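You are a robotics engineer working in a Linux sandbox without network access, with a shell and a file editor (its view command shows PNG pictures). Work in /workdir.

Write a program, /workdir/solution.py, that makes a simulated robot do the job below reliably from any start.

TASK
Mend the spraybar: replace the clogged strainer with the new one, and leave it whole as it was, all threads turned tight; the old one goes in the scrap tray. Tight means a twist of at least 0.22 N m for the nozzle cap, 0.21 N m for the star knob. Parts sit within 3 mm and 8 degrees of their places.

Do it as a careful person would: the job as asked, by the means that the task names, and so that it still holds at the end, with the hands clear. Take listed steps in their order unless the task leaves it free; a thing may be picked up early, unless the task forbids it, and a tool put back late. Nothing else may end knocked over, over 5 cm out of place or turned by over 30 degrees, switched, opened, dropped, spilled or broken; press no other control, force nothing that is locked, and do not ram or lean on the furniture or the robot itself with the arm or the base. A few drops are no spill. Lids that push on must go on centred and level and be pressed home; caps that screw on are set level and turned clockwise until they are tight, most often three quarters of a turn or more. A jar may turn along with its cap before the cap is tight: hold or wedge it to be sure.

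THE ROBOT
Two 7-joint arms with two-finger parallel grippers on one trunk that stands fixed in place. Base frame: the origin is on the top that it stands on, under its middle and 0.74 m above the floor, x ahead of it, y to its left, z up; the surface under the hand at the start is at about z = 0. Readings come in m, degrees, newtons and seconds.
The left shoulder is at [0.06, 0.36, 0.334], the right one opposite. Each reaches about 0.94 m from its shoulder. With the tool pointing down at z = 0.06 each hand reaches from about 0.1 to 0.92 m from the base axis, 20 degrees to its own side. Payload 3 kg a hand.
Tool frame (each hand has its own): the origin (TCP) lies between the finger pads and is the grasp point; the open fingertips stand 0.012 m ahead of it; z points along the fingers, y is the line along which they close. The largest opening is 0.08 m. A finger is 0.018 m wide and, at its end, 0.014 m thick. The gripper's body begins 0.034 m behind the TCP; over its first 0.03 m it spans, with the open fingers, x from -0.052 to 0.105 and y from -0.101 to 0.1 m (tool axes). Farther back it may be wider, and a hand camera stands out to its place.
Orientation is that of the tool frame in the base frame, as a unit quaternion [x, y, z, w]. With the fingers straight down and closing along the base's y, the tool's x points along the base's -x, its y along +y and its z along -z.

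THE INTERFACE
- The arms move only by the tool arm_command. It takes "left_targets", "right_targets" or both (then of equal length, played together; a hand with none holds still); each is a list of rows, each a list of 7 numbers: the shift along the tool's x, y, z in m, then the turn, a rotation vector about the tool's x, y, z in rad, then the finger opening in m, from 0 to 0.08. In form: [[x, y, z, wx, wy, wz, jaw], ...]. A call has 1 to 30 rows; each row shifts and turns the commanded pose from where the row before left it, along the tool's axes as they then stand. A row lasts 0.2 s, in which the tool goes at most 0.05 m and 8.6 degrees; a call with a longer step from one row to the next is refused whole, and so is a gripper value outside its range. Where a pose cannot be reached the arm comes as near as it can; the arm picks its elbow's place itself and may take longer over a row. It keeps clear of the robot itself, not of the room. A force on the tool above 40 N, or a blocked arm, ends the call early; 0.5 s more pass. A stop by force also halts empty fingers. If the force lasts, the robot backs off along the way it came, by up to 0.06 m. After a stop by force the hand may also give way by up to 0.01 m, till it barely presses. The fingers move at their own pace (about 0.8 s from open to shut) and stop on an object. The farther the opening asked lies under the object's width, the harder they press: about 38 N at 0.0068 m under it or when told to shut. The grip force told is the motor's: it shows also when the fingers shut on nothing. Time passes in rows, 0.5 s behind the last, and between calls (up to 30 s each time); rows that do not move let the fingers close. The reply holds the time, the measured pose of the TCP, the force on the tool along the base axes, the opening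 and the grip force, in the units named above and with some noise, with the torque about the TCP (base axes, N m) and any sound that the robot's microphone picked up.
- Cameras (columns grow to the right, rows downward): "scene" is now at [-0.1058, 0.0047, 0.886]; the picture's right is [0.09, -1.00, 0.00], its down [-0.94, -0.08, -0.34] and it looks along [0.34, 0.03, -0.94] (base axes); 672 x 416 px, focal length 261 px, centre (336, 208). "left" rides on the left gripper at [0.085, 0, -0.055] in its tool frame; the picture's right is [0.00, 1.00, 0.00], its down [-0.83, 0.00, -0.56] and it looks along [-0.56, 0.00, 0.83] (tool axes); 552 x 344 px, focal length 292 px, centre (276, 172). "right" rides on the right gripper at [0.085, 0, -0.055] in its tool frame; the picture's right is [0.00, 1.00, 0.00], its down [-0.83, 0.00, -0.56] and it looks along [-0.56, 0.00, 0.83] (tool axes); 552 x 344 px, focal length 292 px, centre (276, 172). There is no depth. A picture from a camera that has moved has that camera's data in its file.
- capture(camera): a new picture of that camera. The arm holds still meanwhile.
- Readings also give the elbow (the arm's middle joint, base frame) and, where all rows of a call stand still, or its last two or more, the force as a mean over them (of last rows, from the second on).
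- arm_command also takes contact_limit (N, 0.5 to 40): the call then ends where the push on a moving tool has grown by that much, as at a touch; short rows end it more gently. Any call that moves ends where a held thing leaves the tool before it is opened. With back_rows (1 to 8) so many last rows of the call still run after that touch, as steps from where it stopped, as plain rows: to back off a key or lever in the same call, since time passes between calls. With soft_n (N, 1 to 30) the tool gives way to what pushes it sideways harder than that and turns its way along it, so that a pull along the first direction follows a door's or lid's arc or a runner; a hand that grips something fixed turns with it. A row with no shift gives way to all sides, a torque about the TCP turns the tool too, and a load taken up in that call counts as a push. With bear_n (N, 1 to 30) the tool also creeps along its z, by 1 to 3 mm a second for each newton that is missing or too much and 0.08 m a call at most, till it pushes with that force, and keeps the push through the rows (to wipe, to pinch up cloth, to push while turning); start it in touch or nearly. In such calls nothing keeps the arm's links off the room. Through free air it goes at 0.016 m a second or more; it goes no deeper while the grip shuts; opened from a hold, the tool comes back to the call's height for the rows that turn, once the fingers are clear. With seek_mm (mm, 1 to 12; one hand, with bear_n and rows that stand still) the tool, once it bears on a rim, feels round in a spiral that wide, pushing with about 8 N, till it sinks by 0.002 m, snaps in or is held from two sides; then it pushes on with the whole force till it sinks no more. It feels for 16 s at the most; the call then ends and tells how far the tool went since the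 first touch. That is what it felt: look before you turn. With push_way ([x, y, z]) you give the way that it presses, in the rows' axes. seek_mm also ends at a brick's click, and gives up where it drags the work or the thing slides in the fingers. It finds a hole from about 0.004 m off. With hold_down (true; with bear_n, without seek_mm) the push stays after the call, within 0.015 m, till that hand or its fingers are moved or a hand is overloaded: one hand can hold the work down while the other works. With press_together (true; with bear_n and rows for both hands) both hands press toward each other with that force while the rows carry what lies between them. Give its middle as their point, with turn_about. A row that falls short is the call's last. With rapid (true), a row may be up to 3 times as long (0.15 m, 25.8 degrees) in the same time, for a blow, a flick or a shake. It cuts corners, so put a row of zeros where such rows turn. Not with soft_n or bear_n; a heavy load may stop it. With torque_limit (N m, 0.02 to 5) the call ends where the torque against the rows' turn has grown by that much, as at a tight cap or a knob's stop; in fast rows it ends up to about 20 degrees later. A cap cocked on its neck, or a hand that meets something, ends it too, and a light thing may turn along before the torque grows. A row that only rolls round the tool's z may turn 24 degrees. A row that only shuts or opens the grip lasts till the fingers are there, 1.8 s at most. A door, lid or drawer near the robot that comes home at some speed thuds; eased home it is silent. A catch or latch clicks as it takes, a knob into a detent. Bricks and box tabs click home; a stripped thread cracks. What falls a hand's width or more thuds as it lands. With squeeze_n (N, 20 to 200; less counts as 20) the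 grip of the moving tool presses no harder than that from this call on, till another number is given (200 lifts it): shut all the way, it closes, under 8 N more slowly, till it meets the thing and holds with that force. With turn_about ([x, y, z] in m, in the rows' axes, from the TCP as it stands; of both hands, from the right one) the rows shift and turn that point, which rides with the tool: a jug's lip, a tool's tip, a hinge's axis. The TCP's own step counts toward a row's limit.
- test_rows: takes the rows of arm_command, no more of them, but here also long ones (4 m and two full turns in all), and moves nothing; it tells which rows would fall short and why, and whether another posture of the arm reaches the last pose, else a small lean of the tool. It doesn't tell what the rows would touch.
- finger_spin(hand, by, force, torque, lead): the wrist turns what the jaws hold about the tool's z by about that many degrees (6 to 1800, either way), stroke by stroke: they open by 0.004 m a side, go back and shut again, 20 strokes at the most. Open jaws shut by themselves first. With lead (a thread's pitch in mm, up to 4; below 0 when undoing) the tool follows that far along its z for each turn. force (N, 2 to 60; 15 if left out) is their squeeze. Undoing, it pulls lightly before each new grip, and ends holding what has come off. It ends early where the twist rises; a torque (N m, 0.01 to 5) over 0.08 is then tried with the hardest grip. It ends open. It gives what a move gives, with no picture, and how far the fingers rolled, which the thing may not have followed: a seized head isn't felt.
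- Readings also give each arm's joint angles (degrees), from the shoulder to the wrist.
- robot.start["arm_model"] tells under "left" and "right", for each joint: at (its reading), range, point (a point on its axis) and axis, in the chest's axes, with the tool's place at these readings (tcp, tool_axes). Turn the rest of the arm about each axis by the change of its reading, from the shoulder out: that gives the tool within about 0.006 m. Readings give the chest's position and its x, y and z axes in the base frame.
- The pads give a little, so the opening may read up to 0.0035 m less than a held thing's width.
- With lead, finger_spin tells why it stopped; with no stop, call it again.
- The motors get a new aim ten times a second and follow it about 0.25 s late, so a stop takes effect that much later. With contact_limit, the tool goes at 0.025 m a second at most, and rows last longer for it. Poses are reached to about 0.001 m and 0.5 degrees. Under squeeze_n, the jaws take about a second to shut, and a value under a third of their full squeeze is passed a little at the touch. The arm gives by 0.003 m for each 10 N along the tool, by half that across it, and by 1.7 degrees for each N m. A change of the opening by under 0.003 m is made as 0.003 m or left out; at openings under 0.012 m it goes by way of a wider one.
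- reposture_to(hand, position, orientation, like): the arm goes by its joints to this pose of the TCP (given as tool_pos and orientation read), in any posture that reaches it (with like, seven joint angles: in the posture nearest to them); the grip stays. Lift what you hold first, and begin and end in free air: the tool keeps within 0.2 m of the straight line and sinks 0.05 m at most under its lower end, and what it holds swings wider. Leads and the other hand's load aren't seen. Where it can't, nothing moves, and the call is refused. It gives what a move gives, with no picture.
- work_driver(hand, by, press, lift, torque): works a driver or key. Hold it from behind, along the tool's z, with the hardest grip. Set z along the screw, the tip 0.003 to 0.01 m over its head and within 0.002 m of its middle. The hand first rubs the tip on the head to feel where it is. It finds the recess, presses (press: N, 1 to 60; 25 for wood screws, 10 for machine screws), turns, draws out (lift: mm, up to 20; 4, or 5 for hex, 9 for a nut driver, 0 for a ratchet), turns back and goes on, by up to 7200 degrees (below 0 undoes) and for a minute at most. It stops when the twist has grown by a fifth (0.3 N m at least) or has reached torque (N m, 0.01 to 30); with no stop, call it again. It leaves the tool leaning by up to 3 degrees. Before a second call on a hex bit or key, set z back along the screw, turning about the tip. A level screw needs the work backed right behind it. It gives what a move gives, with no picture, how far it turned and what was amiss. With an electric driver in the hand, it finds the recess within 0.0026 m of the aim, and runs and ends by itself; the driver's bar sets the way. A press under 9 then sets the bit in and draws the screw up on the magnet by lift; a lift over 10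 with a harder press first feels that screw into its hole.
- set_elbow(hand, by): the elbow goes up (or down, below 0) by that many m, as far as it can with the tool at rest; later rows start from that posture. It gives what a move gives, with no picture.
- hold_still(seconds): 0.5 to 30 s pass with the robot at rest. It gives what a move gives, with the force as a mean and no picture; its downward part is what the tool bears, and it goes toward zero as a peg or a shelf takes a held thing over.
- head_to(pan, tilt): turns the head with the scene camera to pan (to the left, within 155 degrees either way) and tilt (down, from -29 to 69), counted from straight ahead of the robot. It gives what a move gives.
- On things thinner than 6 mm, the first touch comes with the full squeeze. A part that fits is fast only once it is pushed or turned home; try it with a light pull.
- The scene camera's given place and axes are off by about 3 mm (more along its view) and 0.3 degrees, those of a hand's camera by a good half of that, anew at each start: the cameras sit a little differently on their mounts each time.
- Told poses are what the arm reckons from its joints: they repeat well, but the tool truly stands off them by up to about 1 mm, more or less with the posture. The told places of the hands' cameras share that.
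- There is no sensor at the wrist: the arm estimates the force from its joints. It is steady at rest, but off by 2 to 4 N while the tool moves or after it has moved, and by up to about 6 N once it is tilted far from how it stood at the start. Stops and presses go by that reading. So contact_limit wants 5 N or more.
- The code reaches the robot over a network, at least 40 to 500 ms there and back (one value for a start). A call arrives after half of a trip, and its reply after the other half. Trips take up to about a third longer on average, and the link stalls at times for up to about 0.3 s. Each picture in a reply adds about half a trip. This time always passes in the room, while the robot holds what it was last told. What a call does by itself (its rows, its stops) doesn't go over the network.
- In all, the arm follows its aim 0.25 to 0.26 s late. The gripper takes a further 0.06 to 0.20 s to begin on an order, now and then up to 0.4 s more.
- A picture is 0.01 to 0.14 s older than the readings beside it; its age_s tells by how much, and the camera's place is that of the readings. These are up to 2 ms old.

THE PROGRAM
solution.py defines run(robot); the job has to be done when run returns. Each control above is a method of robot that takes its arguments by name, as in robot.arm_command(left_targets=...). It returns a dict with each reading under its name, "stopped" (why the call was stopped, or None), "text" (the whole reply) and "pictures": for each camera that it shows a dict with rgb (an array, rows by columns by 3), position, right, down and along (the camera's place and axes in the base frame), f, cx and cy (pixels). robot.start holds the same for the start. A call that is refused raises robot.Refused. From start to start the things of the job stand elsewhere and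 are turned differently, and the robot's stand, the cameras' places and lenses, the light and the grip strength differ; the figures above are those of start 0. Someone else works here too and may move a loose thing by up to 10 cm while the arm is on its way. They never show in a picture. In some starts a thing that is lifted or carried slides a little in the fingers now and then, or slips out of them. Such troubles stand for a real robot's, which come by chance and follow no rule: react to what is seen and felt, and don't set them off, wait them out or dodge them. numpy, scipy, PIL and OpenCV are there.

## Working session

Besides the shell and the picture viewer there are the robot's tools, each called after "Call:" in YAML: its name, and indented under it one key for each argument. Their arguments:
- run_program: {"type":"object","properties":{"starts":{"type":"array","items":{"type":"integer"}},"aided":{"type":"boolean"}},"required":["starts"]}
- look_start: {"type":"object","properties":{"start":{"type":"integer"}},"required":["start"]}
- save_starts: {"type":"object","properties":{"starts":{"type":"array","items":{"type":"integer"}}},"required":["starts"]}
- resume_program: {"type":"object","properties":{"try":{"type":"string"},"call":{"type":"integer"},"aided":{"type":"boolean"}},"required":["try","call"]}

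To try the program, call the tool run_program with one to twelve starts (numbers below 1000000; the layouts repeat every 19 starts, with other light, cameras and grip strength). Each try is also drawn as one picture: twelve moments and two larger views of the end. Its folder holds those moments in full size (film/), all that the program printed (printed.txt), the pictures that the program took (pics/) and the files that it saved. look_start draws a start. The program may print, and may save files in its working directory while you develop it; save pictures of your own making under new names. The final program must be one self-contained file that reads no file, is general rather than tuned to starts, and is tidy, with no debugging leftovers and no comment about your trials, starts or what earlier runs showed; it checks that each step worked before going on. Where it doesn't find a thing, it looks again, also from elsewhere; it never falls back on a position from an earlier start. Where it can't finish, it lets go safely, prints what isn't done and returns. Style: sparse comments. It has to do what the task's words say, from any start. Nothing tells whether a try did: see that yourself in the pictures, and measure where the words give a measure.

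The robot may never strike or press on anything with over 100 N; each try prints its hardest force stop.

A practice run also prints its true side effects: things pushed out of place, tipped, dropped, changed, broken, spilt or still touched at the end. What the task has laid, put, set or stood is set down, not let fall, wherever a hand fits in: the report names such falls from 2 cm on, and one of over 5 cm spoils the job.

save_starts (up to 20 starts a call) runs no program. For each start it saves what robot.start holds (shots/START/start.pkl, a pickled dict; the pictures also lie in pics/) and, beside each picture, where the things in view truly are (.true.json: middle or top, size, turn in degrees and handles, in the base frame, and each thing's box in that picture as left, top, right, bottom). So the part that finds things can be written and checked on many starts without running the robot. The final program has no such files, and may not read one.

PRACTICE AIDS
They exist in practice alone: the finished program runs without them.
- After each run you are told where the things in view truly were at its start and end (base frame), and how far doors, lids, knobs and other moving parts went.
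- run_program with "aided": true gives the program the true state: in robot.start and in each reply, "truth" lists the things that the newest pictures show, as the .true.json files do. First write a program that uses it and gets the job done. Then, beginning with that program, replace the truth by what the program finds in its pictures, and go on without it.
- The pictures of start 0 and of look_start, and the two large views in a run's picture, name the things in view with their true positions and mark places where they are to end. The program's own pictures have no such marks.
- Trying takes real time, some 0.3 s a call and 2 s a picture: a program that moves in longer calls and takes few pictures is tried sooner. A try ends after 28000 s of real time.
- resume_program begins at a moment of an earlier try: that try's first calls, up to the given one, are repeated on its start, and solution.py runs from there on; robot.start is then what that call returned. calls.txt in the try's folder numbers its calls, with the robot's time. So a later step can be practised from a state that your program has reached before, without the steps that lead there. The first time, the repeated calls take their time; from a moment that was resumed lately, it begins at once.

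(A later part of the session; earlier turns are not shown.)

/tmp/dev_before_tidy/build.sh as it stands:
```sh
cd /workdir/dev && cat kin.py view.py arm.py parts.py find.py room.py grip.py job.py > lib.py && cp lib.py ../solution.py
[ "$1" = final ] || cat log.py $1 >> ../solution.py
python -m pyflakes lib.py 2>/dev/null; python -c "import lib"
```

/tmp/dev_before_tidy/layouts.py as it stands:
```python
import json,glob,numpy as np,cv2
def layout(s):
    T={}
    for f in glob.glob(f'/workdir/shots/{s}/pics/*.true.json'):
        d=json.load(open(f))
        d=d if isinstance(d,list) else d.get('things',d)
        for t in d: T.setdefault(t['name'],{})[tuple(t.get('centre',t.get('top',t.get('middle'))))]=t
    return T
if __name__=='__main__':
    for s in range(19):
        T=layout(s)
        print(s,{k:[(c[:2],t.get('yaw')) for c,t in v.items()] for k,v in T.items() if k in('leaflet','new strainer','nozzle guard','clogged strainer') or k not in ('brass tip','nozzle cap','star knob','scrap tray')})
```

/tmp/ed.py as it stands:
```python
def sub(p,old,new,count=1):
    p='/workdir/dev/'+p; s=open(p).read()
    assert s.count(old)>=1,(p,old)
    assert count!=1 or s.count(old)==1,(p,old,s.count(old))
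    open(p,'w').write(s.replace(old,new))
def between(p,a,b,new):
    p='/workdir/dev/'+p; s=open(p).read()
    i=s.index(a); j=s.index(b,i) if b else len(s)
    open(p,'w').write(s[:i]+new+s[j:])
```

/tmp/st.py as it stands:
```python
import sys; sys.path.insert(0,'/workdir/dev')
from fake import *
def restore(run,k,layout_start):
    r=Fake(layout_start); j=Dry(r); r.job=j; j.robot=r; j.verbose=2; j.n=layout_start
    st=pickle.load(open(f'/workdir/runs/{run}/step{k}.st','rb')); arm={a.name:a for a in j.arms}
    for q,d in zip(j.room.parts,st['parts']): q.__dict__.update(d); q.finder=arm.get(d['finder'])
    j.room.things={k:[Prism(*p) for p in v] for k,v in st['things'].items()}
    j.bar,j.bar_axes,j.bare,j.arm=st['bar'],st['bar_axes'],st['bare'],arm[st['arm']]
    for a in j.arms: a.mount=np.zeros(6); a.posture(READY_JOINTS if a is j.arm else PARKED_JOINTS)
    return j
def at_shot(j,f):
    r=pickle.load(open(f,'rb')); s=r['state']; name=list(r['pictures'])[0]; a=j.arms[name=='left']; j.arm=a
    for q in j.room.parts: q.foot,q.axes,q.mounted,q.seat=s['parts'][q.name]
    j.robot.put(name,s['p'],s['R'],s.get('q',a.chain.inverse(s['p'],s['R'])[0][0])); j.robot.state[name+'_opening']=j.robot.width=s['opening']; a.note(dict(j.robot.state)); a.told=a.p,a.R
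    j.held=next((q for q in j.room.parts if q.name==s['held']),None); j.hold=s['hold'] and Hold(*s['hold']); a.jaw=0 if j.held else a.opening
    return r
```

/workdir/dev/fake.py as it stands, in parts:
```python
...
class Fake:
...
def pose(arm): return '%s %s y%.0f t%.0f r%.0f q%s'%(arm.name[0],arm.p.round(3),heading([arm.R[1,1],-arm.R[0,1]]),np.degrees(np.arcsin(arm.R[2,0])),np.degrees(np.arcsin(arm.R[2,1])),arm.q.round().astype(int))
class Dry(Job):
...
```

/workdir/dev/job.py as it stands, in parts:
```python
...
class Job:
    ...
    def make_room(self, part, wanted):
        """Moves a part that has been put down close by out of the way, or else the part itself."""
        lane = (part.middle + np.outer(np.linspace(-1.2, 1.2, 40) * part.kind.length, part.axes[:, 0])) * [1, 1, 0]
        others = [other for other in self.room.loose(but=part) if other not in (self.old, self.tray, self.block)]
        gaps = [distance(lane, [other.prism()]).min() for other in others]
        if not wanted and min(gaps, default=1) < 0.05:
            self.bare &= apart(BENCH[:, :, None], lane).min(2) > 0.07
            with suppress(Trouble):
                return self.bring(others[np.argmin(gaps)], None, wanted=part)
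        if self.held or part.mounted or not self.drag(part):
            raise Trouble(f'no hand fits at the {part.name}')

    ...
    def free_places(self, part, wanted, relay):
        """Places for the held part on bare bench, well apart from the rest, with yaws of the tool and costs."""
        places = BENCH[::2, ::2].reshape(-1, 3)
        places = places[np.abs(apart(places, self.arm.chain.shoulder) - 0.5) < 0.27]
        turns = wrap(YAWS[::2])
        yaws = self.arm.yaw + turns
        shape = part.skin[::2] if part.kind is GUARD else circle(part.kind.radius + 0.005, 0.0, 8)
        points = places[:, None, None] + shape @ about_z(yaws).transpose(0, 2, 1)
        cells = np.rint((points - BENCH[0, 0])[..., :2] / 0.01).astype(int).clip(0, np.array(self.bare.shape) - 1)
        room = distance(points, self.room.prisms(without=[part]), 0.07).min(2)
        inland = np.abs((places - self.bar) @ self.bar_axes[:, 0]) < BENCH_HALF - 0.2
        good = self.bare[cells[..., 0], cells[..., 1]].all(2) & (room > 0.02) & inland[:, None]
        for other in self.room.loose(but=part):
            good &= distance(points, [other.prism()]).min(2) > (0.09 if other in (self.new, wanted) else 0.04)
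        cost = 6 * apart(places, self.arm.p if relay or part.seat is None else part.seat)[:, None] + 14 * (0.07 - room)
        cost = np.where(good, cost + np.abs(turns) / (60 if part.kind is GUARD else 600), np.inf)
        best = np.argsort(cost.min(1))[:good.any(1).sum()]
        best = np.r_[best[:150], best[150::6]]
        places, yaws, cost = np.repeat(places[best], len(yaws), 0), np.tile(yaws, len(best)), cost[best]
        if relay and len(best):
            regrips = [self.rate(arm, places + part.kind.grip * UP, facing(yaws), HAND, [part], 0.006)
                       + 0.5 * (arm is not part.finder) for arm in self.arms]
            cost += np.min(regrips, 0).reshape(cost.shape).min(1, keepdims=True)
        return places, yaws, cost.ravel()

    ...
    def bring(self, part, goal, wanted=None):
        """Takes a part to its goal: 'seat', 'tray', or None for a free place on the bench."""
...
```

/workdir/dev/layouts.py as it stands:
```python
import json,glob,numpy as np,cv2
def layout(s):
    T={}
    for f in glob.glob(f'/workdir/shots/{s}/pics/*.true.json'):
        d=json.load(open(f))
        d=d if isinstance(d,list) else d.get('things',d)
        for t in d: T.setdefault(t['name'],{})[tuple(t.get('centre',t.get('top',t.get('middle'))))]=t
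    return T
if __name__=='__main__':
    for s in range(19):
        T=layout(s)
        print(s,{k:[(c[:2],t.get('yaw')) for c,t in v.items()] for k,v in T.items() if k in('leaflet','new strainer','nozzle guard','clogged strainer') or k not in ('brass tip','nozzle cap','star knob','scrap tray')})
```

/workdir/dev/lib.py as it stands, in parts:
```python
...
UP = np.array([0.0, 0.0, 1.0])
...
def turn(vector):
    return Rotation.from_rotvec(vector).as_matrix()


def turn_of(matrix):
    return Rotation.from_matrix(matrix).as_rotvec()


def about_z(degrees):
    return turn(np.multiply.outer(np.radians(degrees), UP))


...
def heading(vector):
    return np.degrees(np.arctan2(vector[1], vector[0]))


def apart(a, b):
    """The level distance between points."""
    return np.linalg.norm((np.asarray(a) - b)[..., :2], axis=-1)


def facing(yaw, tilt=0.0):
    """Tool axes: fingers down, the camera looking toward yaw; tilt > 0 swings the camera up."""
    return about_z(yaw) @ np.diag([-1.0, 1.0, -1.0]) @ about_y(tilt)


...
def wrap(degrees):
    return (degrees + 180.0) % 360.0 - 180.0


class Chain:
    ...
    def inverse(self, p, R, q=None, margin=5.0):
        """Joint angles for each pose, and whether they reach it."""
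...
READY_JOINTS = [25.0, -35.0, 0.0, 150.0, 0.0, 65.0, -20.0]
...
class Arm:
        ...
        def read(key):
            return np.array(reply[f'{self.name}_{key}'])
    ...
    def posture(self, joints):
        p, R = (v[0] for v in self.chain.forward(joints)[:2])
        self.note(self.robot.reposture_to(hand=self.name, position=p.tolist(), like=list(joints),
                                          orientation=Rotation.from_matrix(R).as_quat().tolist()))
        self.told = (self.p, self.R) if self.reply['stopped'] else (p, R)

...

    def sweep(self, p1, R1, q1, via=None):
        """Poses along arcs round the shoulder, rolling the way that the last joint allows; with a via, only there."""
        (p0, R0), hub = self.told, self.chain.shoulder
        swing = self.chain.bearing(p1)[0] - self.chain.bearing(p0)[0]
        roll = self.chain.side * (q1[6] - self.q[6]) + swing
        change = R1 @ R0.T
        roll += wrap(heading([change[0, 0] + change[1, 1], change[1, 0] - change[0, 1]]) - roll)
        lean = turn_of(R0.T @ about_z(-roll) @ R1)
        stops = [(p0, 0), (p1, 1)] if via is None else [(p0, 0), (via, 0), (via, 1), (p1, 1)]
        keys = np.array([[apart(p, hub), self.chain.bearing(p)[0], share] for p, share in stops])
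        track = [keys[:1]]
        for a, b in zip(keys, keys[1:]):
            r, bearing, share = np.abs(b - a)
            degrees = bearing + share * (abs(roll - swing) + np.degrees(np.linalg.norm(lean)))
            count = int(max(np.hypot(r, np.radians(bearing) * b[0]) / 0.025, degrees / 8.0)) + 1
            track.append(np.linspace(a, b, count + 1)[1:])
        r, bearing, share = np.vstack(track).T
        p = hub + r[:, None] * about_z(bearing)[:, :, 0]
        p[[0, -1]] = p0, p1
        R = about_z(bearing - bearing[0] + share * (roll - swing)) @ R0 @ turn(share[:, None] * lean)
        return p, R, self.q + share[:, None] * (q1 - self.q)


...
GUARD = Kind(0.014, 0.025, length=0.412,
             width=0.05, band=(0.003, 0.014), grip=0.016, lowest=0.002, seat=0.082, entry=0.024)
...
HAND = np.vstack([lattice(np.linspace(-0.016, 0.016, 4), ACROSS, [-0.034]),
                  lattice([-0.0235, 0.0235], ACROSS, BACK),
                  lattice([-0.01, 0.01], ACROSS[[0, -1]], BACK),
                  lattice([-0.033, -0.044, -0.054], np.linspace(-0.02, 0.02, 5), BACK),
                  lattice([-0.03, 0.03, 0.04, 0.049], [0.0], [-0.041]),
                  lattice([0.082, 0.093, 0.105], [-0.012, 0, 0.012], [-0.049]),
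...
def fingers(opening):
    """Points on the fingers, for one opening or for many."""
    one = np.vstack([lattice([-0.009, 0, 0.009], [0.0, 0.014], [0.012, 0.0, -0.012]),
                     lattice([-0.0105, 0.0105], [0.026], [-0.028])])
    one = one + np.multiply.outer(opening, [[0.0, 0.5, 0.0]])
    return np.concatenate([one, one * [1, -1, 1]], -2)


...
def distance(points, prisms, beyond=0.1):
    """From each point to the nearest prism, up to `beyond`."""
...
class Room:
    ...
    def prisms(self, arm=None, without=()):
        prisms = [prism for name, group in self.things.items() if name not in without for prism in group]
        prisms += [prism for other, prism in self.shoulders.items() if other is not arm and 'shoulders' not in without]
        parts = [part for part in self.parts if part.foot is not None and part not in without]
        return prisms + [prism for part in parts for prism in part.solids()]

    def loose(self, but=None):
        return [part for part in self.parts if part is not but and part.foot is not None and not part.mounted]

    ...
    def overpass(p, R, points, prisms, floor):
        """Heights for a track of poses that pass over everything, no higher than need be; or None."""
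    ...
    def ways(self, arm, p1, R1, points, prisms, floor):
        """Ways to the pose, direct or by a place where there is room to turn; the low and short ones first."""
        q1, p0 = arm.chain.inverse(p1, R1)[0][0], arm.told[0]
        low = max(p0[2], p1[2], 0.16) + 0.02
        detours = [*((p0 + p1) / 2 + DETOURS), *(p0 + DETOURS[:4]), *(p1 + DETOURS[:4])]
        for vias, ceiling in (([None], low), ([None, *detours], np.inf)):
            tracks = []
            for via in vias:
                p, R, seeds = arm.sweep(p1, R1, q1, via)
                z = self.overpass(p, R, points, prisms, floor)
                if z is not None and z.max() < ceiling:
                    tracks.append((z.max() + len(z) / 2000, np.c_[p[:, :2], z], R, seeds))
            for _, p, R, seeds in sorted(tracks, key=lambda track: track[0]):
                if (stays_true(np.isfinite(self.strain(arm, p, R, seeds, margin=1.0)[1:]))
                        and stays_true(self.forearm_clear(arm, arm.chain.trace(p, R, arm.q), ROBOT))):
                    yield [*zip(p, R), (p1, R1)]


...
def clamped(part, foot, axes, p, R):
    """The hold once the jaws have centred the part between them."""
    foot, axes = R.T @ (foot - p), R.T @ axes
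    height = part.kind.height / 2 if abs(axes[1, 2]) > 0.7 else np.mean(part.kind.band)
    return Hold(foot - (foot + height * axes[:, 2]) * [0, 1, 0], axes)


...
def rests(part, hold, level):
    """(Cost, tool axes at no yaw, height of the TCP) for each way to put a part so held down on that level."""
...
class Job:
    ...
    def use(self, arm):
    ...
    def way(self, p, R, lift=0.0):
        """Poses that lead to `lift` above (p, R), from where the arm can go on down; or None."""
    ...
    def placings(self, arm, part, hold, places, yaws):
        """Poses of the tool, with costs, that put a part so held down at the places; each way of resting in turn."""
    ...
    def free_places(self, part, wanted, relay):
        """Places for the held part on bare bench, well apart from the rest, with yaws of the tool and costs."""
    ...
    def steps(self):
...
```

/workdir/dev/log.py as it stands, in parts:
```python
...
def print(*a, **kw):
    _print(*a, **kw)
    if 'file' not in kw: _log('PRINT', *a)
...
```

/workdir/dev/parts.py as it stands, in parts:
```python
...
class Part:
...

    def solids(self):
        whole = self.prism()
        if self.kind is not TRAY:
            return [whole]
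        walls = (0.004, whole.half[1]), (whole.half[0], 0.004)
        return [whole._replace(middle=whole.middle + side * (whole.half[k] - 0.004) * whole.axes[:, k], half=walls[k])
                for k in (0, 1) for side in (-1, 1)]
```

```bash
cd /workdir; for s in 1 16 18 14; do echo "=== $s"; sed -n '/DROPPED/,$p' runs/055_start$s/log.txt | cut -c1-150 | grep -av "gauge\|spot tray\|spot block\|knob\|strainer\|hover guard None\|spot guard True" | tail -42; done
```

```text
=== 1
[645 1637] spot_guard True [ 0.174 -0.135  0.015] yaw 109.1 err [ 0.6 -0.3 -0.9] lean 38/37
[645 1637] DRAG guard True
[648 1672]    ! follow move ['stopped in row 8 (left hand): the force on the tool changed by as much as was asked; the c']
[660 1692] spot_guard True [ 0.175 -0.136  0.015] yaw 109.1 err [ 0.2  0.  -0.9] lean 38/37
[660 1692] DRAG guard True
[663 1728]    ! follow move ['stopped in row 8 (left hand): the force on the tool changed by as much as was asked; the c']
[675 1748] spot_guard False
[686 1788] spot_guard True [ 0.176 -0.136  0.016] yaw 109.1 err [-0.9  0.3 -2.1] lean 36/37
[686 1788] DRAG guard True
[689 1822]    ! follow move ['stopped in row 8 (left hand): the force on the tool changed by as much as was asked; the c']
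[691 1826]    ! follow move ['stopped in row 3 (left hand): the force on the tool passed its limit at 40 N (the readings']
[695 1831] spot_guard False
[706 1856] spot_guard True [ 0.176 -0.136  0.016] yaw 109.0 err [-0.3 -0.3 -1.8] lean 36/37
[706 1856] DRAG guard True
[721 1908] spot_guard False
[732 1944] spot_guard True [ 0.177 -0.137  0.016] yaw 109.0 err [-0.7 -0.1 -1.8] lean 36/37
[732 1944] DRAG guard True
[747 1997] spot_guard True [ 0.176 -0.137  0.015] yaw 109.0 err [-0.1  0.1 -0.9] lean 38/37
[747 1997] DRAG guard True
[750 2035]    ! follow move ['stopped in row 8 (left hand): the force on the tool changed by as much as was asked; the c']
[762 2055] spot_guard True [ 0.177 -0.137  0.016] yaw 108.9 err [ 0.4  0.5 -1.3] lean 38/37
[762 2055] DRAG guard True
[766 2092]    ! follow move ['stopped in row 6 (left hand): the force on the tool changed by as much as was asked; the c']
[779 2114] spot_guard False
[790 2154] spot_guard True [ 0.177 -0.137  0.015] yaw 108.8 err [-0.2 -0.2 -1.1] lean 35/37
[790 2154] DRAG guard True
[793 2189]    ! follow move ['stopped in row 8 (left hand): the force on the tool changed by as much as was asked; the c']
[805 2213] spot_guard True [ 0.175 -0.004  0.   ] yaw 104.1 err [ 0.2 -0.2  0. ] lean 0/0
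[805 2213] DRAG guard True
[812 2245] hover guard ('r [ 0.174 -0.004  0.05 ] yaw 104 tilt 0 roll 0', 'jaw 0.062', '', '')
[824 2257] hold guard r [0.31  0.1   0.136] yaw 90 tilt 0 roll -0 op 0.0498 dz -0.8 err [-0.  -0.1 -1.6] lean 0/0
[833 2268] on seat guard True dz 1.2 err [-0.1  0.1 -1.2] lean 0/0
[835 2270] hover guard ('r [0.31  0.101 0.133] yaw 90 tilt -0 roll 0', 'jaw 0.062', '', '')
[846 2277] DROPPED guard [0.3201 0.0717 0.1381]
[846 2281] PRINT the guard slipped out
[856 2295] spot_guard True [0.429 0.065 0.   ] yaw 93.9 err [-0.2 -1.4  0. ] lean 0/180
[856 2295] == FIT
[863 2317] spot_guard False
[872 2343] spot_guard True [0.429 0.064 0.   ] yaw 93.8 err [ 0.1 -0.4  0. ] lean 0/180
[902 2389] DRAG guard False
[902 2389] PRINT Stopped: no hand fits at the guard. Not done: on; off0; on
[905 2399] cpu 687 s
=== 16
[163  558] DROPPED guard [ 0.3808 -0.1443  0.1593]
[163  563] PRINT the guard slipped out
[173  576] spot_guard True [ 0.346 -0.139  0.   ] yaw 93.8 err [-0.6 -0.2  0. ] lean 0/0
[181  606] hover guard ('l [ 0.353 -0.258  0.051] yaw -86 tilt 0 roll -0', 'jaw 0.057', 'TIGHT', 'relay')
[191  616] hold guard l [ 0.352 -0.258  0.029] yaw -87 tilt -0 roll 0 op 0.0496 dz 2.5 err [0.2 1.1 3.2] lean 0/0
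[201  629] hold guard l [0.487 0.321 0.034] yaw -87 tilt -0 roll 0 op 0.0496 dz 1.7 err [-0.4  1.3  1.4] lean 0/0
[205  635] lowered guard short by -2.2
[210  641] hover guard ('l [0.48  0.443 0.05 ] yaw -86 tilt -0 roll -0', 'jaw 0.062', '', '')
[222  658] hold guard l [0.259 0.001 0.138] yaw -90 tilt -0 roll -0 op 0.0496 dz 1.1 err [0.  0.5 0.4] lean 0/0
[231  669] on seat guard True dz -1.0 err [ 0.2 -0.2  1. ] lean 0/0
[233  670] hover guard ('l [0.26  0.    0.132] yaw -90 tilt -0 roll 0', 'jaw 0.062', '', '')
[248  679] DROPPED guard [0.2755 0.0231 0.1364]
[248  684] PRINT the guard slipped out
[252  687] on seat guard False
[261  700] spot_guard True [0.387 0.038 0.008] yaw 98.4 err [1.1 0.3 1.6] lean 23/23
[271  729] spot_guard True [0.387 0.038 0.008] yaw 98.6 err [1.  0.1 1. ] lean 21/23
[293  788]    ! follow move ['stopped in row 24 (left hand): the force on the tool passed its limit at 40 N (the reading']
[304  814] spot_guard True [ 0.382 -0.148 -0.   ] yaw 97.5 err [-0.1 -0.3  0. ] lean 0/0
[304  814] DRAG guard True
[359  938] spot_guard True [ 0.376 -0.225 -0.   ] yaw 97.4 err [ 0.1 -0.4  0. ] lean 0/0
[359  938] DRAG guard True
[361  955] hover guard ('l [ 0.391 -0.343  0.048] yaw -82 tilt -0 roll -0', 'jaw 0.057', 'TIGHT', '')
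[371  964] hold guard l [ 0.391 -0.344  0.03 ] yaw -83 tilt 0 roll -0 op 0.0496 dz 3.1 err [-0.3  1.1  2.3] lean 0/0
[377  976] hold guard l [0.493 0.422 0.036] yaw -83 tilt -0 roll -0 op 0.0496 dz 2.3 err [-0.1  1.4  1.5] lean 0/0
[383  984] lowered guard short by -3.3
[386  987] == FIT
[388  990] hover guard ('l [0.479 0.541 0.048] yaw -83 tilt -0 roll -0', 'jaw 0.062', '', '')
[401 1009] hold guard l [ 0.262 -0.     0.134] yaw -90 tilt 0 roll 0 op 0.0496 dz 1.7 err [0.1 0.1 1. ] lean 0/0
[410 1020] on seat guard True dz -1.0 err [0.2 0.8 1. ] lean 0/0
[412 1022] hover guard ('l [ 0.259 -0.     0.132] yaw -90 tilt 0 roll 0', 'jaw 0.062', '', '')
[427 1042] hold guard l [0.498 0.541 0.032] yaw -90 tilt -0 roll -0 op 0.0496 dz 1.4 err [-0.1  2.1  0.6] lean 0/0
[435 1051] == FIT
[437 1054] hover guard ('l [0.499 0.541 0.051] yaw -90 tilt -0 roll -0', 'jaw 0.062', '', '')
[449 1063] DROPPED guard [0.4151 0.1157 0.2924]
[449 1070] PRINT the guard slipped out
[460 1087] spot_guard True [0.335 0.11  0.   ] yaw 94.3 lean 0
[468 1121] hover guard ('r [0.325 0.24  0.05 ] yaw 94 tilt -0 roll 0', 'jaw 0.057', 'TIGHT', 'relay')
[471 1123] hover guard ('r [0.326 0.238 0.051] yaw 94 tilt -0 roll 0', 'jaw 0.057', 'TIGHT', 'relay')
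[481 1132] hold guard r [0.327 0.237 0.029] yaw 94 tilt 0 roll 0 op 0.0496 dz 3.9 err [-0.1 -4.7  1. ] lean 2/179
[481 1132] PRINT Stopped: no room for the guard. Not done: on; off; on; off0; on
[482 1132]    ! follow move ['stopped in row 6 (right hand): the force on the tool changed by as much as was asked; the ']
[487 1144] cpu 150 s
=== 18
[166  658] DROPPED guard [ 0.2791 -0.0006  0.1378]
[166  664] PRINT the guard slipped out
[177  682] spot_guard True [0.369 0.014 0.   ] yaw 101.2 err [ 0.1 -0.4  0. ] lean 0/180
[179  702] hover guard ('r [ 0.388 -0.084  0.051] yaw 101 tilt 0 roll 0', 'jaw 0.057', 'TIGHT', 'relay')
[189  711] hold guard r [ 0.387 -0.084  0.03 ] yaw 101 tilt 0 roll 0 op 0.0496 dz -3.5 err [ 0.9 -1.1 -3.8] lean 1/180
[198  719] hold guard r [ 0.48  -0.418  0.032] yaw 101 tilt 1 roll 0 op 0.0496 dz -3.7 err [ 0.2 -0.8 -3.7] lean 0/179
[209  731] hover guard ('r [ 0.461 -0.319  0.05 ] yaw 101 tilt 0 roll -0', 'jaw 0.062', '', '')
[224  752] hold guard r [0.421 0.    0.41 ] yaw 45 tilt -0 roll 90 op 0.0496 dz -0.9 err [-1.8  1.9 -0.2] lean 90/90
[238  778] TURNED OVER True l [0.384 0.208 0.345] yaw -45 tilt 0 roll -0 0.0496
[238  778] SEAT FAILED guard
[248  788] hold guard l [ 0.488 -0.172  0.031] yaw -105 tilt -0 roll 0 op 0.0496 dz 1.8 err [ 0.   2.2 -0.6] lean 3/4
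[264  818] hover guard ('r [ 0.48  -0.2    0.051] yaw 75 tilt 0 roll -0', 'jaw 0.062', '', '')
[277  839] hold guard r [0.259 0.197 0.138] yaw -90 tilt 0 roll -0 op 0.0496 dz -1.2 err [ 0.  -0.  -1.6] lean 1/1
[286  851] on seat guard True dz 0.8 err [ 1.   1.  -0.8] lean 0/0
[288  857] hover guard ('r [0.26  0.199 0.133] yaw 90 tilt -0 roll 0', 'jaw 0.062', '', '')
[305  866] DROPPED guard [0.2714 0.1481 0.1359]
[305  871] PRINT the guard slipped out
[315  884] spot_guard True [0.328 0.144 0.   ] yaw 95.5 err [0.3 0.8 0. ] lean 0/180
[315  884] == FIT
[324  906] spot_guard True [0.327 0.144 0.   ] yaw 95.5 err [0.7 0.5 0. ] lean 0/180
[361  980]    ! follow move ['stopped in row 8 (right hand): the force on the tool changed by as much as was asked; the ']
[373 1002] spot_guard False
[382 1026] spot_guard True [0.333 0.101 0.   ] yaw 95.6 lean 0
[382 1026] DRAG guard True
[384 1045] hover guard ('r [ 0.344 -0.026  0.048] yaw 96 tilt -0 roll -0', 'jaw 0.057', 'TIGHT', 'relay')
[394 1054] hold guard r [ 0.346 -0.022  0.03 ] yaw 96 tilt 0 roll 0 op 0.0496 dz -1.5 err [ 0.4 -0.8 -1.6] lean 0/180
[394 1054] PRINT Stopped: no room for the guard. Not done: on; off0; on; off; on; off0; on
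[395 1054]    ! follow move ['stopped in row 6 (right hand): the force on the tool changed by as much as was asked; the ']
[400 1064] cpu 112 s
=== 14
[321  828]    ! follow seat ['the left tool went since the first touch: [0.0002, 0.0012, -0.0126]', 'stopped in row 3 (left hand): it sank and bears a
[322  832] hold guard l [ 0.21  -0.028  0.101] yaw 90 tilt -2 roll -0 op 0.0496 dz 5.1 err [-0.3 -3.1  1. ] lean 0/0
[325  834] on seat guard True dz -0.8 err [ 0.2 -1.4  0.8] lean 0/0
[327  840] hover guard ('l [0.209 0.    0.133] yaw -90 tilt -0 roll 0', 'jaw 0.062', '', '')
[341  858] hold guard l [0.401 0.52  0.032] yaw -90 tilt 0 roll 0 op 0.0496 dz 1.4 err [0.4 0.6 1.6] lean 0/0
[348  866] == FIT
[350  869] hover guard ('l [0.4   0.521 0.051] yaw -90 tilt 0 roll 0', 'jaw 0.062', '', '')
[362  879] DROPPED guard [0.2911 0.0503 0.1145]
[362  886] PRINT the guard slipped out
[373  902] spot_guard True [0.288 0.048 0.   ] yaw 90.5 err [ 0.3 -0.3  0. ] lean 0/0
[375  920] hover guard ('l [0.288 0.003 0.052] yaw -90 tilt -0 roll -0', 'jaw 0.057', 'TIGHT', 'relay')
[385  930] hold guard l [0.287 0.003 0.031] yaw -89 tilt -0 roll -0 op 0.0496 dz 2.5 err [0.5 0.4 1.3] lean 0/0
[392  942] hold guard l [0.438 0.496 0.035] yaw -89 tilt 0 roll 0 op 0.0496 dz 2.3 err [0.  0.4 0.6] lean 0/0
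[396  948] lowered guard short by -2.0
[401  954] hover guard ('l [0.44  0.541 0.051] yaw -90 tilt -0 roll -0', 'jaw 0.062', '', '')
[414  973] hold guard l [0.21  0.001 0.139] yaw -90 tilt -0 roll -0 op 0.0496 dz 4.1 err [-0.4  1.5  0.7] lean 0/0
[422  983] on seat guard True dz -0.8 err [-0.8  0.6  0.8] lean 0/0
[424  985] hover guard ('l [0.21  0.001 0.132] yaw -90 tilt 0 roll 0', 'jaw 0.062', '', '')
[437  994] DROPPED guard [0.2752 0.0374 0.1326]
[437  998] PRINT the guard slipped out
[448 1012] spot_guard True [0.282 0.044 0.   ] yaw 90.3 err [-0.8 -0.2  0. ] lean 0/0
[448 1012] == FIT
[453 1037] hover guard ('l [0.282 0.004 0.051] yaw -90 tilt -0 roll -0', 'jaw 0.057', 'TIGHT', 'relay')
[463 1046] hold guard l [0.281 0.004 0.03 ] yaw -90 tilt 0 roll 0 op 0.0496 dz 1.7 err [-0.5  0.9  0.8] lean 0/0
[469 1054] hold guard l [0.401 0.44  0.036] yaw -90 tilt 0 roll 0 op 0.0496 dz 1.9 err [-0.7  0.7  1. ] lean 1/0
[480 1067] hover guard ('l [0.4  0.48 0.05] yaw -90 tilt -0 roll 0', 'jaw 0.062', '', '')
[492 1082] hold guard l [0.209 0.002 0.137] yaw -90 tilt -0 roll -0 op 0.0496 dz 1.1 err [0.3 0.7 0.8] lean 0/0
[501 1093] on seat guard True dz -1.2 err [0.2 0.6 1.2] lean 0/0
[503 1095] hover guard ('l [0.21  0.002 0.132] yaw -90 tilt -0 roll -0', 'jaw 0.062', '', '')
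[517 1113] hold guard l [0.399 0.522 0.031] yaw -90 tilt -0 roll 0 op 0.0496 dz 0.6 err [0.2 0.8 1.6] lean 0/0
[526 1123] == FIT
[528 1125] hover guard ('l [0.401 0.521 0.05 ] yaw -90 tilt -0 roll -0', 'jaw 0.062', '', '')
[540 1135] DROPPED guard [0.3113 0.0662 0.0931]
[540 1142] PRINT the guard slipped out
[551 1158] spot_guard True [0.3   0.063 0.   ] yaw 93.0 err [-0.4  0.1  0. ] lean 0/0
[553 1176] hover guard ('l [0.299 0.093 0.051] yaw -87 tilt -0 roll -0', 'jaw 0.057', 'TIGHT', 'relay')
[563 1185] hold guard l [0.298 0.093 0.03 ] yaw -87 tilt 0 roll 0 op 0.0496 dz 1.0 err [0.4 1.5 0.9] lean 0/0
[569 1192] hold guard l [0.379 0.512 0.034] yaw -87 tilt 0 roll 0 op 0.0496 dz 1.6 err [0.3 1.9 1.2] lean 0/0
[578 1203] hover guard ('l [0.38  0.482 0.051] yaw -87 tilt 0 roll 0', 'jaw 0.062', '', '')
[590 1219] hold guard l [0.212 0.001 0.135] yaw -90 tilt 0 roll -0 op 0.0496 dz 0.8 err [-0.2 -0.6  0.6] lean 0/0
[599 1230] on seat guard True dz -0.6 err [ 0.2 -1.4  0.6] lean 0/0
[602 1235] cpu 120 s
```

```bash
cd /workdir/dev; export OMP_NUM_THREADS=1; cat > /tmp/g3.py <<'EOF'
exec(open('/tmp/st.py').read())
import glob
for n in (2,17,18,16):
    run='055_start%d'%n
    j=restore(run,4,n); f=sorted(glob.glob(f'/workdir/runs/{run}/s*_look_at_hold.pkl'))[-1]; at_shot(j,f); g=j.guard; arm=j.arm
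    print(n,pose(arm),'hold',j.hold.foot.round(3))
    places,yaws,cost=j.free_places(g,None,'seat'); print(' places',len(places)//12,np.isfinite(cost).sum())
    p,R,strain=j.placings(arm,g,j.hold,places,yaws); c=cost+strain; print(' finite',np.isfinite(c).sum(), 'rests',[(round(x[0],1),round(x[2],3)) for x in rests(g,j.hold,0.)])
    for k in np.argsort(c)[:np.isfinite(c).sum()][::25][:8]:
        points=np.vstack([HAND,fingers(arm.opening),j.hold.foot+g.skin@j.hold.axes.T]); prisms=j.room.prisms(arm,[g])
        q1=arm.chain.inverse(p[k],R[k])[0][0]; P,RR,seeds=arm.sweep(p[k]+.016*UP,R[k],q1); z=j.room.overpass(P,RR,points,prisms,.018)
        print('  ',places[k].round(2),'yaw %.0f'%yaws[k],'cost %.1f'%c[k],'direct z',None if z is None else z.max().round(2),'way',j.way(p[k],R[k],.016) is not None)
EOF
python /tmp/g3.py
```

```text
Traceback (most recent call last):
  File "/tmp/g3.py", line 5, in <module>
    j=restore(run,4,n); f=sorted(glob.glob(f'/workdir/runs/{run}/s*_look_at_hold.pkl'))[-1]; at_shot(j,f); g=j.guard; arm=j.arm
  File "<string>", line 5, in restore
FileNotFoundError: [Errno 2] No such file or directory: '/workdir/runs/055_start2/step4.st'
```

```bash
cd /workdir/dev; export OMP_NUM_THREADS=1; ls ../runs/055_start2/*.st; sed -i 's/restore(run,4,n)/restore(run,3,n); j.set_bar(*pickle.load(open(sorted(glob.glob(f"\/workdir\/runs\/{run}\/s*_look_at_hold.pkl"))[-1],"rb"))["state"]["bar"])/' /tmp/g3.py; python /tmp/g3.py
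```

```text
../runs/055_start2/step0.st
../runs/055_start2/step1.st
../runs/055_start2/step2.st
../runs/055_start2/step3.st
2 r [0.432 0.341 0.031] y87 t-0 r0 q[ 61  74   3  43  -3  62 -24] hold [0.135 0.    0.017]
 places 29 42
 finite 14 rests [(np.float64(0.0), np.float64(0.017))]
   [ 0.4  -0.44  0.  ] yaw 27 cost 6.5 direct z 0.3 way True
17 r [ 0.444 -0.321  0.03 ] y-84 t-0 r-0 q[ -2  18   5 156 -13   6 100] hold [ 0.05  -0.     0.016]
 places 35 120
 finite 97 rests [(np.float64(0.1), np.float64(0.016))]
   [ 0.46 -0.46  0.  ] yaw -84 cost 2.1 direct z 0.08 way True
   [ 0.4  -0.44  0.  ] yaw 6 cost 3.4 direct z 0.14 way True
   [ 0.4  -0.48  0.  ] yaw 36 cost 3.8 direct z 0.14 way True
   [ 0.42 -0.48  0.  ] yaw -174 cost 4.5 direct z 0.19 way True
18 r [ 0.346 -0.022  0.03 ] y96 t0 r0 q[ 66  23 -13 145  21  13 -61] hold [-0.125  0.     0.016]
 places 24 56
 finite 26 rests [(np.float64(0.0), np.float64(0.016))]
   [ 0.4 -0.2  0. ] yaw 96 cost 2.3 direct z 0.1 way True
   [ 0.42 -0.32  0.  ] yaw -84 cost 6.3 direct z 0.3 way True
16 r [0.327 0.237 0.029] y94 t0 r0 q[ 53  45  13 100 -16  37 -19] hold [ 0.124 -0.     0.016]
 places 42 108
 finite 82 rests [(np.float64(0.0), np.float64(0.016))]
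   [ 0.48 -0.54  0.  ] yaw 94 cost 5.7 direct z 0.3 way True
   [ 0.4  -0.46  0.  ] yaw 34 cost 6.5 direct z 0.3 way True
   [ 0.38 -0.54  0.  ] yaw 244 cost 8.1 direct z 0.3 way True
   [ 0.48 -0.54  0.  ] yaw -86 cost 8.7 direct z None way True
```

```bash
cd /workdir; export OMP_NUM_THREADS=1; cat > /tmp/e5.py <<'EOF'
exec(open('/tmp/ed.py').read())
between('job.py', "        lane = (part.middle + np.outer", "            with suppress(Trouble):\n                return self.bring(others", '''        others = [other for other in self.room.loose(but=part) if other not in (self.old, self.tray, self.block)]
        gaps = [distance((other.foot + other.skin @ other.axes.T) * [1, 1, 0], [part.lane()]).min() for other in others]
        if not wanted and min(gaps, default=1) < 0.032:
''')
sub('job.py', "            good &= distance(points, [other.prism()]).min(2) > (0.09 if other in (self.new, wanted) else 0.04)\n",
 """            prism, margin = (other.lane(), 0.09) if other in (self.new, wanted) else (other.prism(), 0.04)
            good &= distance(points, [prism]).min(2) > margin
""")
sub('parts.py', "    def solids(self):", '''    def lane(self):
        """Its prism, drawn out lengthwise as far as it may have to be slid."""
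        prism = self.prism()
        return prism._replace(half=(prism.half[0] + 0.7 * self.kind.length, prism.half[1]))

    def solids(self):''')
EOF
python /tmp/e5.py; sh dev/build.sh; cat /tmp/dry1.txt | grep -A3 layout | grep "rows\|layout" | paste - - | sed 's/ikfails.*top//' | cut -c1-170
```

```text
layout 0	   rows 1097 cpu 8  {'right': 0.14, 'left ': 0.17, 'guard': 0.21, 'cap': 0.14, 'tip': 0.12, 'clogg': 0.16, 'new s': 0.16}
layout 1	   rows 965 cpu 8  {'right': 0.14, 'left ': 0.14, 'guard': 0.14, 'cap': 0.14, 'tip': 0.12, 'clogg': 0.17, 'new s': 0.16}
layout 2	   rows 972 cpu 7  {'right': 0.14, 'left ': 0.14, 'guard': 0.3, 'cap': 0.14, 'tip': 0.12, 'clogg': 0.15, 'new s': 0.16}
layout 3	   rows 1000 cpu 6  {'right': 0.14, 'left ': 0.14, 'guard': 0.25, 'cap': 0.14, 'tip': 0.12, 'clogg': 0.16, 'new s': 0.13}
layout 4	   rows 878 cpu 6  {'right': 0.14, 'left ': 0.14, 'guard': 0.14, 'cap': 0.14, 'tip': 0.12, 'clogg': 0.15, 'new s': 0.13}
layout 5	layout 6
   rows 1022 cpu 8  {'right': 0.14, 'left ': 0.14, 'guard': 0.14, 'cap': 0.14, 'tip': 0.12, 'clogg': 0.15, 'new s': 0.14}	layout 7
   rows 982 cpu 7  {'right': 0.14, 'left ': 0.14, 'guard': 0.14, 'cap': 0.14, 'tip': 0.12, 'clogg': 0.16, 'new s': 0.13}	layout 8
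   rows 854 cpu 6  {'right': 0.14, 'left ': 0.14, 'guard': 0.14, 'cap': 0.14, 'tip': 0.12, 'clogg': 0.14, 'new s': 0.14}	layout 9
   rows 1049 cpu 7  {'right': 0.14, 'left ': 0.14, 'guard': 0.14, 'cap': 0.14, 'tip': 0.12, 'clogg': 0.16, 'new s': 0.13}	layout 10
layout 11	layout 12
   rows 992 cpu 7  {'right': 0.14, 'left ': 0.14, 'guard': 0.19, 'cap': 0.14, 'tip': 0.12, 'clogg': 0.16, 'new s': 0.13}	layout 13
   rows 898 cpu 6  {'right': 0.14, 'left ': 0.14, 'guard': 0.14, 'cap': 0.14, 'tip': 0.12, 'clogg': 0.14, 'new s': 0.16}	layout 14
layout 15	   rows 902 cpu 7  {'right': 0.14, 'left ': 0.14, 'guard': 0.14, 'cap': 0.14, 'tip': 0.12, 'clogg': 0.14, 'new s': 0.13}
layout 16	   rows 952 cpu 7  {'right': 0.14, 'left ': 0.14, 'guard': 0.17, 'cap': 0.14, 'tip': 0.12, 'clogg': 0.16, 'new s': 0.16}
layout 17	   rows 957 cpu 6  {'right': 0.14, 'left ': 0.14, 'guard': 0.25, 'cap': 0.14, 'tip': 0.12, 'clogg': 0.16, 'new s': 0.13}
layout 18	   rows 1064 cpu 7  {'right': 0.14, 'left ': 0.14, 'guard': 0.14, 'cap': 0.14, 'tip': 0.12, 'clogg': 0.14, 'new s': 0.16}
```

```bash
cd /workdir; export OMP_NUM_THREADS=1; cat > /tmp/e6.py <<'EOF'
exec(open('/tmp/ed.py').read())
between('arm.py', "    def sweep(self, p1, R1, q1, via=None):", None, '''    def sweep(self, p1, R1, q1, via=None, straight=False):
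        """Poses along straight lines or along arcs round the shoulder.

        The tool rolls the way that the last joint allows; with a via, it does so there."""
        (p0, R0), hub = self.told, self.chain.shoulder
        swing = self.chain.bearing(p1)[0] - self.chain.bearing(p0)[0]
        roll = self.chain.side * (q1[6] - self.q[6]) + swing
        change = R1 @ R0.T
        roll += wrap(heading([change[0, 0] + change[1, 1], change[1, 0] - change[0, 1]]) - roll)
        lean = turn_of(R0.T @ about_z(-roll) @ R1)
        if not straight:
            roll -= swing
        stops = [(p0, 0), (p1, 1)] if via is None else [(p0, 0), (via, 0), (via, 1), (p1, 1)]
        keys = np.array([[apart(p, hub), self.chain.bearing(p)[0], share, *p] for p, share in stops])
        track = [keys[:1]]
        for a, b in zip(keys, keys[1:]):
            r, bearing, share = np.abs(b - a)[:3]
            degrees = bearing + share * (abs(roll) + np.degrees(np.linalg.norm(lean)))
            count = int(max(np.hypot(r, np.radians(bearing) * b[0]) / 0.025, degrees / 8.0)) + 1
            track.append(np.linspace(a, b, count + 1)[1:])
        track = np.vstack(track)
        (r, bearing, share), p = track[:, :3].T, track[:, 3:]
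        if not straight:
            p[1:-1] = (hub + r[:, None] * about_z(bearing)[:, :, 0])[1:-1]
        R = about_z(share * roll + (bearing - bearing[0]) * (not straight)) @ R0 @ turn(share[:, None] * lean)
        return p, R, self.q + share[:, None] * (q1 - self.q)


''')
sub('room.py', '''        for vias, ceiling in (([None], low), ([None, *detours], np.inf)):
            tracks = []
            for via in vias:
                p, R, seeds = arm.sweep(p1, R1, q1, via)
''', '''        corners = [np.r_[p0[0], p1[1:]], np.r_[p1[0], p0[1:]]]
        others = [(via, False) for via in (None, *detours)] + [(via, True) for via in (None, *corners, *detours[:4])]
        for routes, ceiling in (([(None, False)], low), (others, np.inf)):
            tracks = []
            for route in routes:
                p, R, seeds = arm.sweep(p1, R1, q1, *route)
''')
EOF
python /tmp/e6.py; tail -5 dev/arm.py | cat -A | tail -4; sh dev/build.sh; awk 'length>120 {print FILENAME": "FNR}' dev/lib.py; cd dev; (python fake.py 0 0 1 2 3 4 5 6 7 8 9 > /tmp/d1.txt &); python fake.py 0 10 11 12 13 14 15 16 17 18 > /tmp/d2.txt; sleep 20; cat /tmp/d1.txt /tmp/d2.txt | tr '\n' ' ' | sed 's/layout/\n/g' | tr -d "'" | cut -c1-190
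```

```text
        R = about_z(share * roll + (bearing - bearing[0]) * (not straight)) @ R0 @ turn(share[:, None] * lean)$
        return p, R, self.q + share[:, None] * (q1 - self.q)$
$
$

 0    rows 1037 cpu 8 ikfails 0 gaps [0.07  0.106] top {right: 0.14, left : 0.17, guard: 0.14, cap: 0.14, tip: 0.12, clogg: 0.16, new s: 0.16} 
 1    rows 947 cpu 8 ikfails 0 gaps [0.125 0.18 ] top {right: 0.14, left : 0.14, guard: 0.14, cap: 0.14, tip: 0.12, clogg: 0.17, new s: 0.16} 
 2    rows 981 cpu 7 ikfails 0 gaps [0.114 0.111] top {right: 0.14, left : 0.14, guard: 0.3, cap: 0.14, tip: 0.12, clogg: 0.15, new s: 0.16} 
 3    rows 971 cpu 6 ikfails 0 gaps [0.13 0.11] top {right: 0.14, left : 0.14, guard: 0.16, cap: 0.14, tip: 0.12, clogg: 0.16, new s: 0.13} 
 4    rows 878 cpu 7 ikfails 0 gaps [0.128 0.107] top {right: 0.14, left : 0.14, guard: 0.14, cap: 0.14, tip: 0.12, clogg: 0.15, new s: 0.13} 
 5    rows 1033 cpu 14 ikfails 0 gaps [0.091 0.096] top {right: 0.14, left : 0.14, guard: 0.21, cap: 0.14, tip: 0.12, clogg: 0.16, new s: 0.14} 
 6    rows 979 cpu 9 ikfails 0 gaps [0.147 0.154] top {right: 0.14, left : 0.14, guard: 0.14, cap: 0.14, tip: 0.12, clogg: 0.15, new s: 0.14} 
 7    rows 971 cpu 7 ikfails 0 gaps [0.128 0.112] top {right: 0.14, left : 0.14, guard: 0.14, cap: 0.14, tip: 0.12, clogg: 0.16, new s: 0.13} 
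 8    rows 854 cpu 6 ikfails 0 gaps [0.131 0.121] top {right: 0.14, left : 0.14, guard: 0.14, cap: 0.14, tip: 0.12, clogg: 0.14, new s: 0.14} 
 9    rows 1048 cpu 7 ikfails 0 gaps [0.123 0.104] top {right: 0.14, left : 0.14, guard: 0.14, cap: 0.14, tip: 0.12, clogg: 0.16, new s: 0.13} 
 10    rows 984 cpu 12 ikfails 0 gaps [0.127 0.106] top {right: 0.14, left : 0.14, guard: 0.14, cap: 0.14, tip: 0.12, clogg: 0.16, new s: 0.13} 
 11    rows 1137 cpu 16 ikfails 0 gaps [0.133 0.108] top {right: 0.14, left : 0.14, guard: 0.3, cap: 0.14, tip: 0.12, clogg: 0.13, new s: 0.16} 
 12    rows 990 cpu 7 ikfails 0 gaps [0.087 0.106] top {right: 0.14, left : 0.14, guard: 0.14, cap: 0.14, tip: 0.12, clogg: 0.16, new s: 0.13} 
 13    rows 898 cpu 6 ikfails 0 gaps [0.135 0.125] top {right: 0.14, left : 0.14, guard: 0.14, cap: 0.14, tip: 0.12, clogg: 0.14, new s: 0.16} 
 14    rows 1091 cpu 14 ikfails 0 gaps [0.126 0.107] top {right: 0.14, left : 0.14, guard: 0.14, cap: 0.14, tip: 0.12, clogg: 0.16, new s: 0.14} 
 15    rows 902 cpu 7 ikfails 0 gaps [0.122 0.104] top {right: 0.14, left : 0.14, guard: 0.14, cap: 0.14, tip: 0.12, clogg: 0.14, new s: 0.13} 
 16    rows 969 cpu 8 ikfails 0 gaps [0.067 0.104] top {right: 0.14, left : 0.14, guard: 0.14, cap: 0.14, tip: 0.12, clogg: 0.16, new s: 0.16} 
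 17    rows 951 cpu 7 ikfails 0 gaps [0.103 0.121] top {right: 0.14, left : 0.14, guard: 0.25, cap: 0.14, tip: 0.12, clogg: 0.16, new s: 0.13} 
 18    rows 1050 cpu 8 ikfails 0 gaps [0.108 0.103] top {right: 0.14, left : 0.14, guard: 0.14, cap: 0.14, tip: 0.12, clogg: 0.14, new s: 0.16} 
```

```bash
cd /workdir/dev; export OMP_NUM_THREADS=1; cat > /tmp/g4.py <<'EOF'
import sys; sys.path.insert(0,'/workdir/dev')
from fake import *
import copy
for n in map(int,sys.argv[1:]):
    r=Fake(n); j=Dry(r); r.job=j; j.robot=r; j.T=layout(24 if n==5 else n); j.n=n; j.verbose=0; j.strainer=None
    for name,f in j.steps()[:3]: f()
    g=j.guard; print('layout',n,j.bar,'knobs',[k.foot.round(2) for k in j.knobs])
    for arm in j.arms:
      for yaw in (90,-90):
        j.use(arm); g.foot=g.seat; g.axes=j.bar_axes; j.held=None
        p=g.seat+(GUARD.grip+.036)*UP; R=facing(yaw); q,ok=arm.chain.inverse(p,R)
        if not ok[0]: print('  ',arm.name,yaw,'unreachable'); continue
        arm.posture(q[0]); j.held=g; j.hold=clamped(g,g.seat+.036*UP,g.axes,p,R); arm.opening=.05
        places,yaws,cost=j.free_places(g,None,None); P,RR,strain=j.placings(arm,g,j.hold,places,yaws); cost=cost+strain; out=[]
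        for _ in range(12):
            k=cost.argmin()
            if np.isinf(cost[k]): break
            w=j.way(P[k],RR[k],.016); out.append('%s y%.0f c%.1f z%s'%(places[k][:2].round(2),wrap(yaws[k]),cost[k],w and '%.2f'%max(x[0][2] for x in w)))
            cost[(apart(places,places[k])<.07)&(swing(RR,RR[k])<70)]=np.inf
        print('  ',arm.name,yaw,'; '.join(out[:5]),'| lowest',sorted(out,key=lambda s:s.split(' z')[1])[:1]); j.held=None; arm.posture(READY_JOINTS)
EOF
python /tmp/g4.py 2 5 11 17
```

```text
layout 2 [0.31 0.1  0.  ] knobs [array([ 0.18, -0.1 , -0.01]), array([ 0.44,  0.3 , -0.01])]
   right 90 [ 0.4  -0.44] y30 c4.6 z0.30; [ 0.42 -0.36] y-180 c4.9 z0.30; [ 0.42 -0.36] y0 c4.9 z0.30; [ 0.42 -0.44] y-180 c5.4 z0.21 | lowest ['[ 0.42 -0.44] y-180 c5.4 z0.21']
   right -90 [ 0.42 -0.36] y180 c4.9 z0.30; [ 0.42 -0.36] y-0 c4.9 z0.30; [ 0.4  -0.44] y-150 c5.3 z0.30; [ 0.42 -0.44] y-0 c5.3 z0.30 | lowest ['[ 0.42 -0.36] y180 c4.9 z0.30']
   left 90 unreachable
   left -90 [0.54 0.46] y-90 c2.7 z0.14; [0.46 0.48] y-60 c3.0 z0.14; [0.54 0.54] y-90 c3.0 z0.14; [0.44 0.58] y-90 c3.1 z0.16; [0.48 0.4 ] y-60 c3.2 z0.23 | lowest ['[0.54 0.46] y-90 c2.7 z0.14']
layout 5 [0.21 0.05 0.  ] knobs [array([ 0.32, -0.16, -0.01]), array([ 0.3 ,  0.28, -0.01])]
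   right 90 [ 0.44 -0.36] y90 c2.9 z0.27; [ 0.44 -0.44] y90 c3.3 z0.21; [ 0.38 -0.48] y90 c3.7 z0.19; [ 0.4 -0.3] y60 c3.9 z0.30; [ 0.44 -0.36] y-90 c5.9 z0.30 | lowest ['[ 0.38 -0.48] y90 c3.7 z0.19']
   right -90 [ 0.44 -0.36] y-90 c2.9 z0.30; [ 0.44 -0.44] y-90 c3.3 z0.30; [ 0.38 -0.48] y-90 c3.7 z0.30; [ 0.4 -0.3] y-120 c4.6 z0.30; [ 0.4  -0.32] y60 c5.7 z0.30 | lowest ['[ 0.44 -0.36] y-90 c2.9 z0.30']
   left 90 [ 0.4  -0.32] y90 c3.5 z0.14; [0.32 0.6 ] y90 c3.8 z0.30; [0.4 0.6] y90 c3.9 z0.30; [0.42 0.52] y60 c4.2 z0.30; [ 0.38 -0.34] y-120 c5.1 z0.19 | lowest ['[ 0.4  -0.32] y90 c3.5 z0.14']
   left -90 [ 0.4  -0.32] y-90 c3.0 z0.14; [0.32 0.6 ] y-90 c3.8 z0.25; [0.4 0.6] y-90 c3.9 z0.27; [0.42 0.52] y-120 c4.2 z0.25; [0.3 0.6] y0 c5.3 z0.30 | lowest ['[ 0.4  -0.32] y-90 c3.0 z0.14']
layout 11 [0.26 0.1  0.  ] knobs [array([ 0.14, -0.08, -0.01]), array([ 0.12,  0.16, -0.01])]
   right 90 [ 0.44 -0.38] y90 c3.2 z0.30; [ 0.5  -0.42] y90 c3.5 z0.30; [ 0.5  -0.34] y90 c3.7 z0.30; [ 0.46 -0.28] y60 c3.8 z0.30; [ 0.4  -0.44] y90 c3.9 z0.25 | lowest ['[ 0.4  -0.44] y90 c3.9 z0.25']
   right -90 [ 0.44 -0.38] y-90 c3.2 z0.30; [ 0.5  -0.42] y-90 c3.5 z0.30; [ 0.5  -0.34] y-90 c3.7 z0.30; [ 0.4  -0.44] y-90 c3.9 z0.30; [ 0.4  -0.32] y-120 c4.8 z0.30 | lowest ['[ 0.44 -0.38] y-90 c3.2 z0.30']
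   left 90 [0.36 0.62] y90 c3.2 z0.30; [0.44 0.62] y90 c3.3 z0.30; [0.5  0.58] y90 c3.6 z0.30; [0.4  0.56] y120 c3.8 z0.30; [0.28 0.62] y120 c4.0 z0.30 | lowest ['[0.36 0.62] y90 c3.2 z0.30']
   left -90 unreachable
layout 17 [0.31 0.05 0.  ] knobs [array([ 0.18, -0.14, -0.01]), array([ 0.2 ,  0.18, -0.01])]
   right 90 [ 0.42 -0.44] y30 c4.3 z0.25; [ 0.5  -0.48] y60 c4.4 z0.27; [ 0.42 -0.42] y-180 c4.9 z0.14; [ 0.38 -0.48] y-180 c5.7 z0.19; [ 0.46 -0.48] y-120 c6.5 z0.25 | lowest ['[ 0.42 -0.42] y-180 c4.9 z0.14']
   right -90 [ 0.44 -0.48] y-90 c4.0 z0.30; [ 0.52 -0.48] y-120 c4.7 z0.30; [ 0.42 -0.42] y-0 c4.9 z0.27; [ 0.42 -0.42] y180 c4.9 z0.30; [ 0.38 -0.48] y-0 c5.4 z0.30 | lowest ['[ 0.38 -0.48] y180 c5.7 z0.21']
   left 90 unreachable
   left -90 [0.46 0.44] y-90 c2.5 z0.14; [0.54 0.46] y-90 c2.8 z0.19; [0.44 0.52] y-90 c2.9 z0.14; [0.42 0.38] y-90 c3.0 z0.14; [0.52 0.54] y-90 c3.2 z0.14 | lowest ['[0.46 0.44] y-90 c2.5 z0.14']
```

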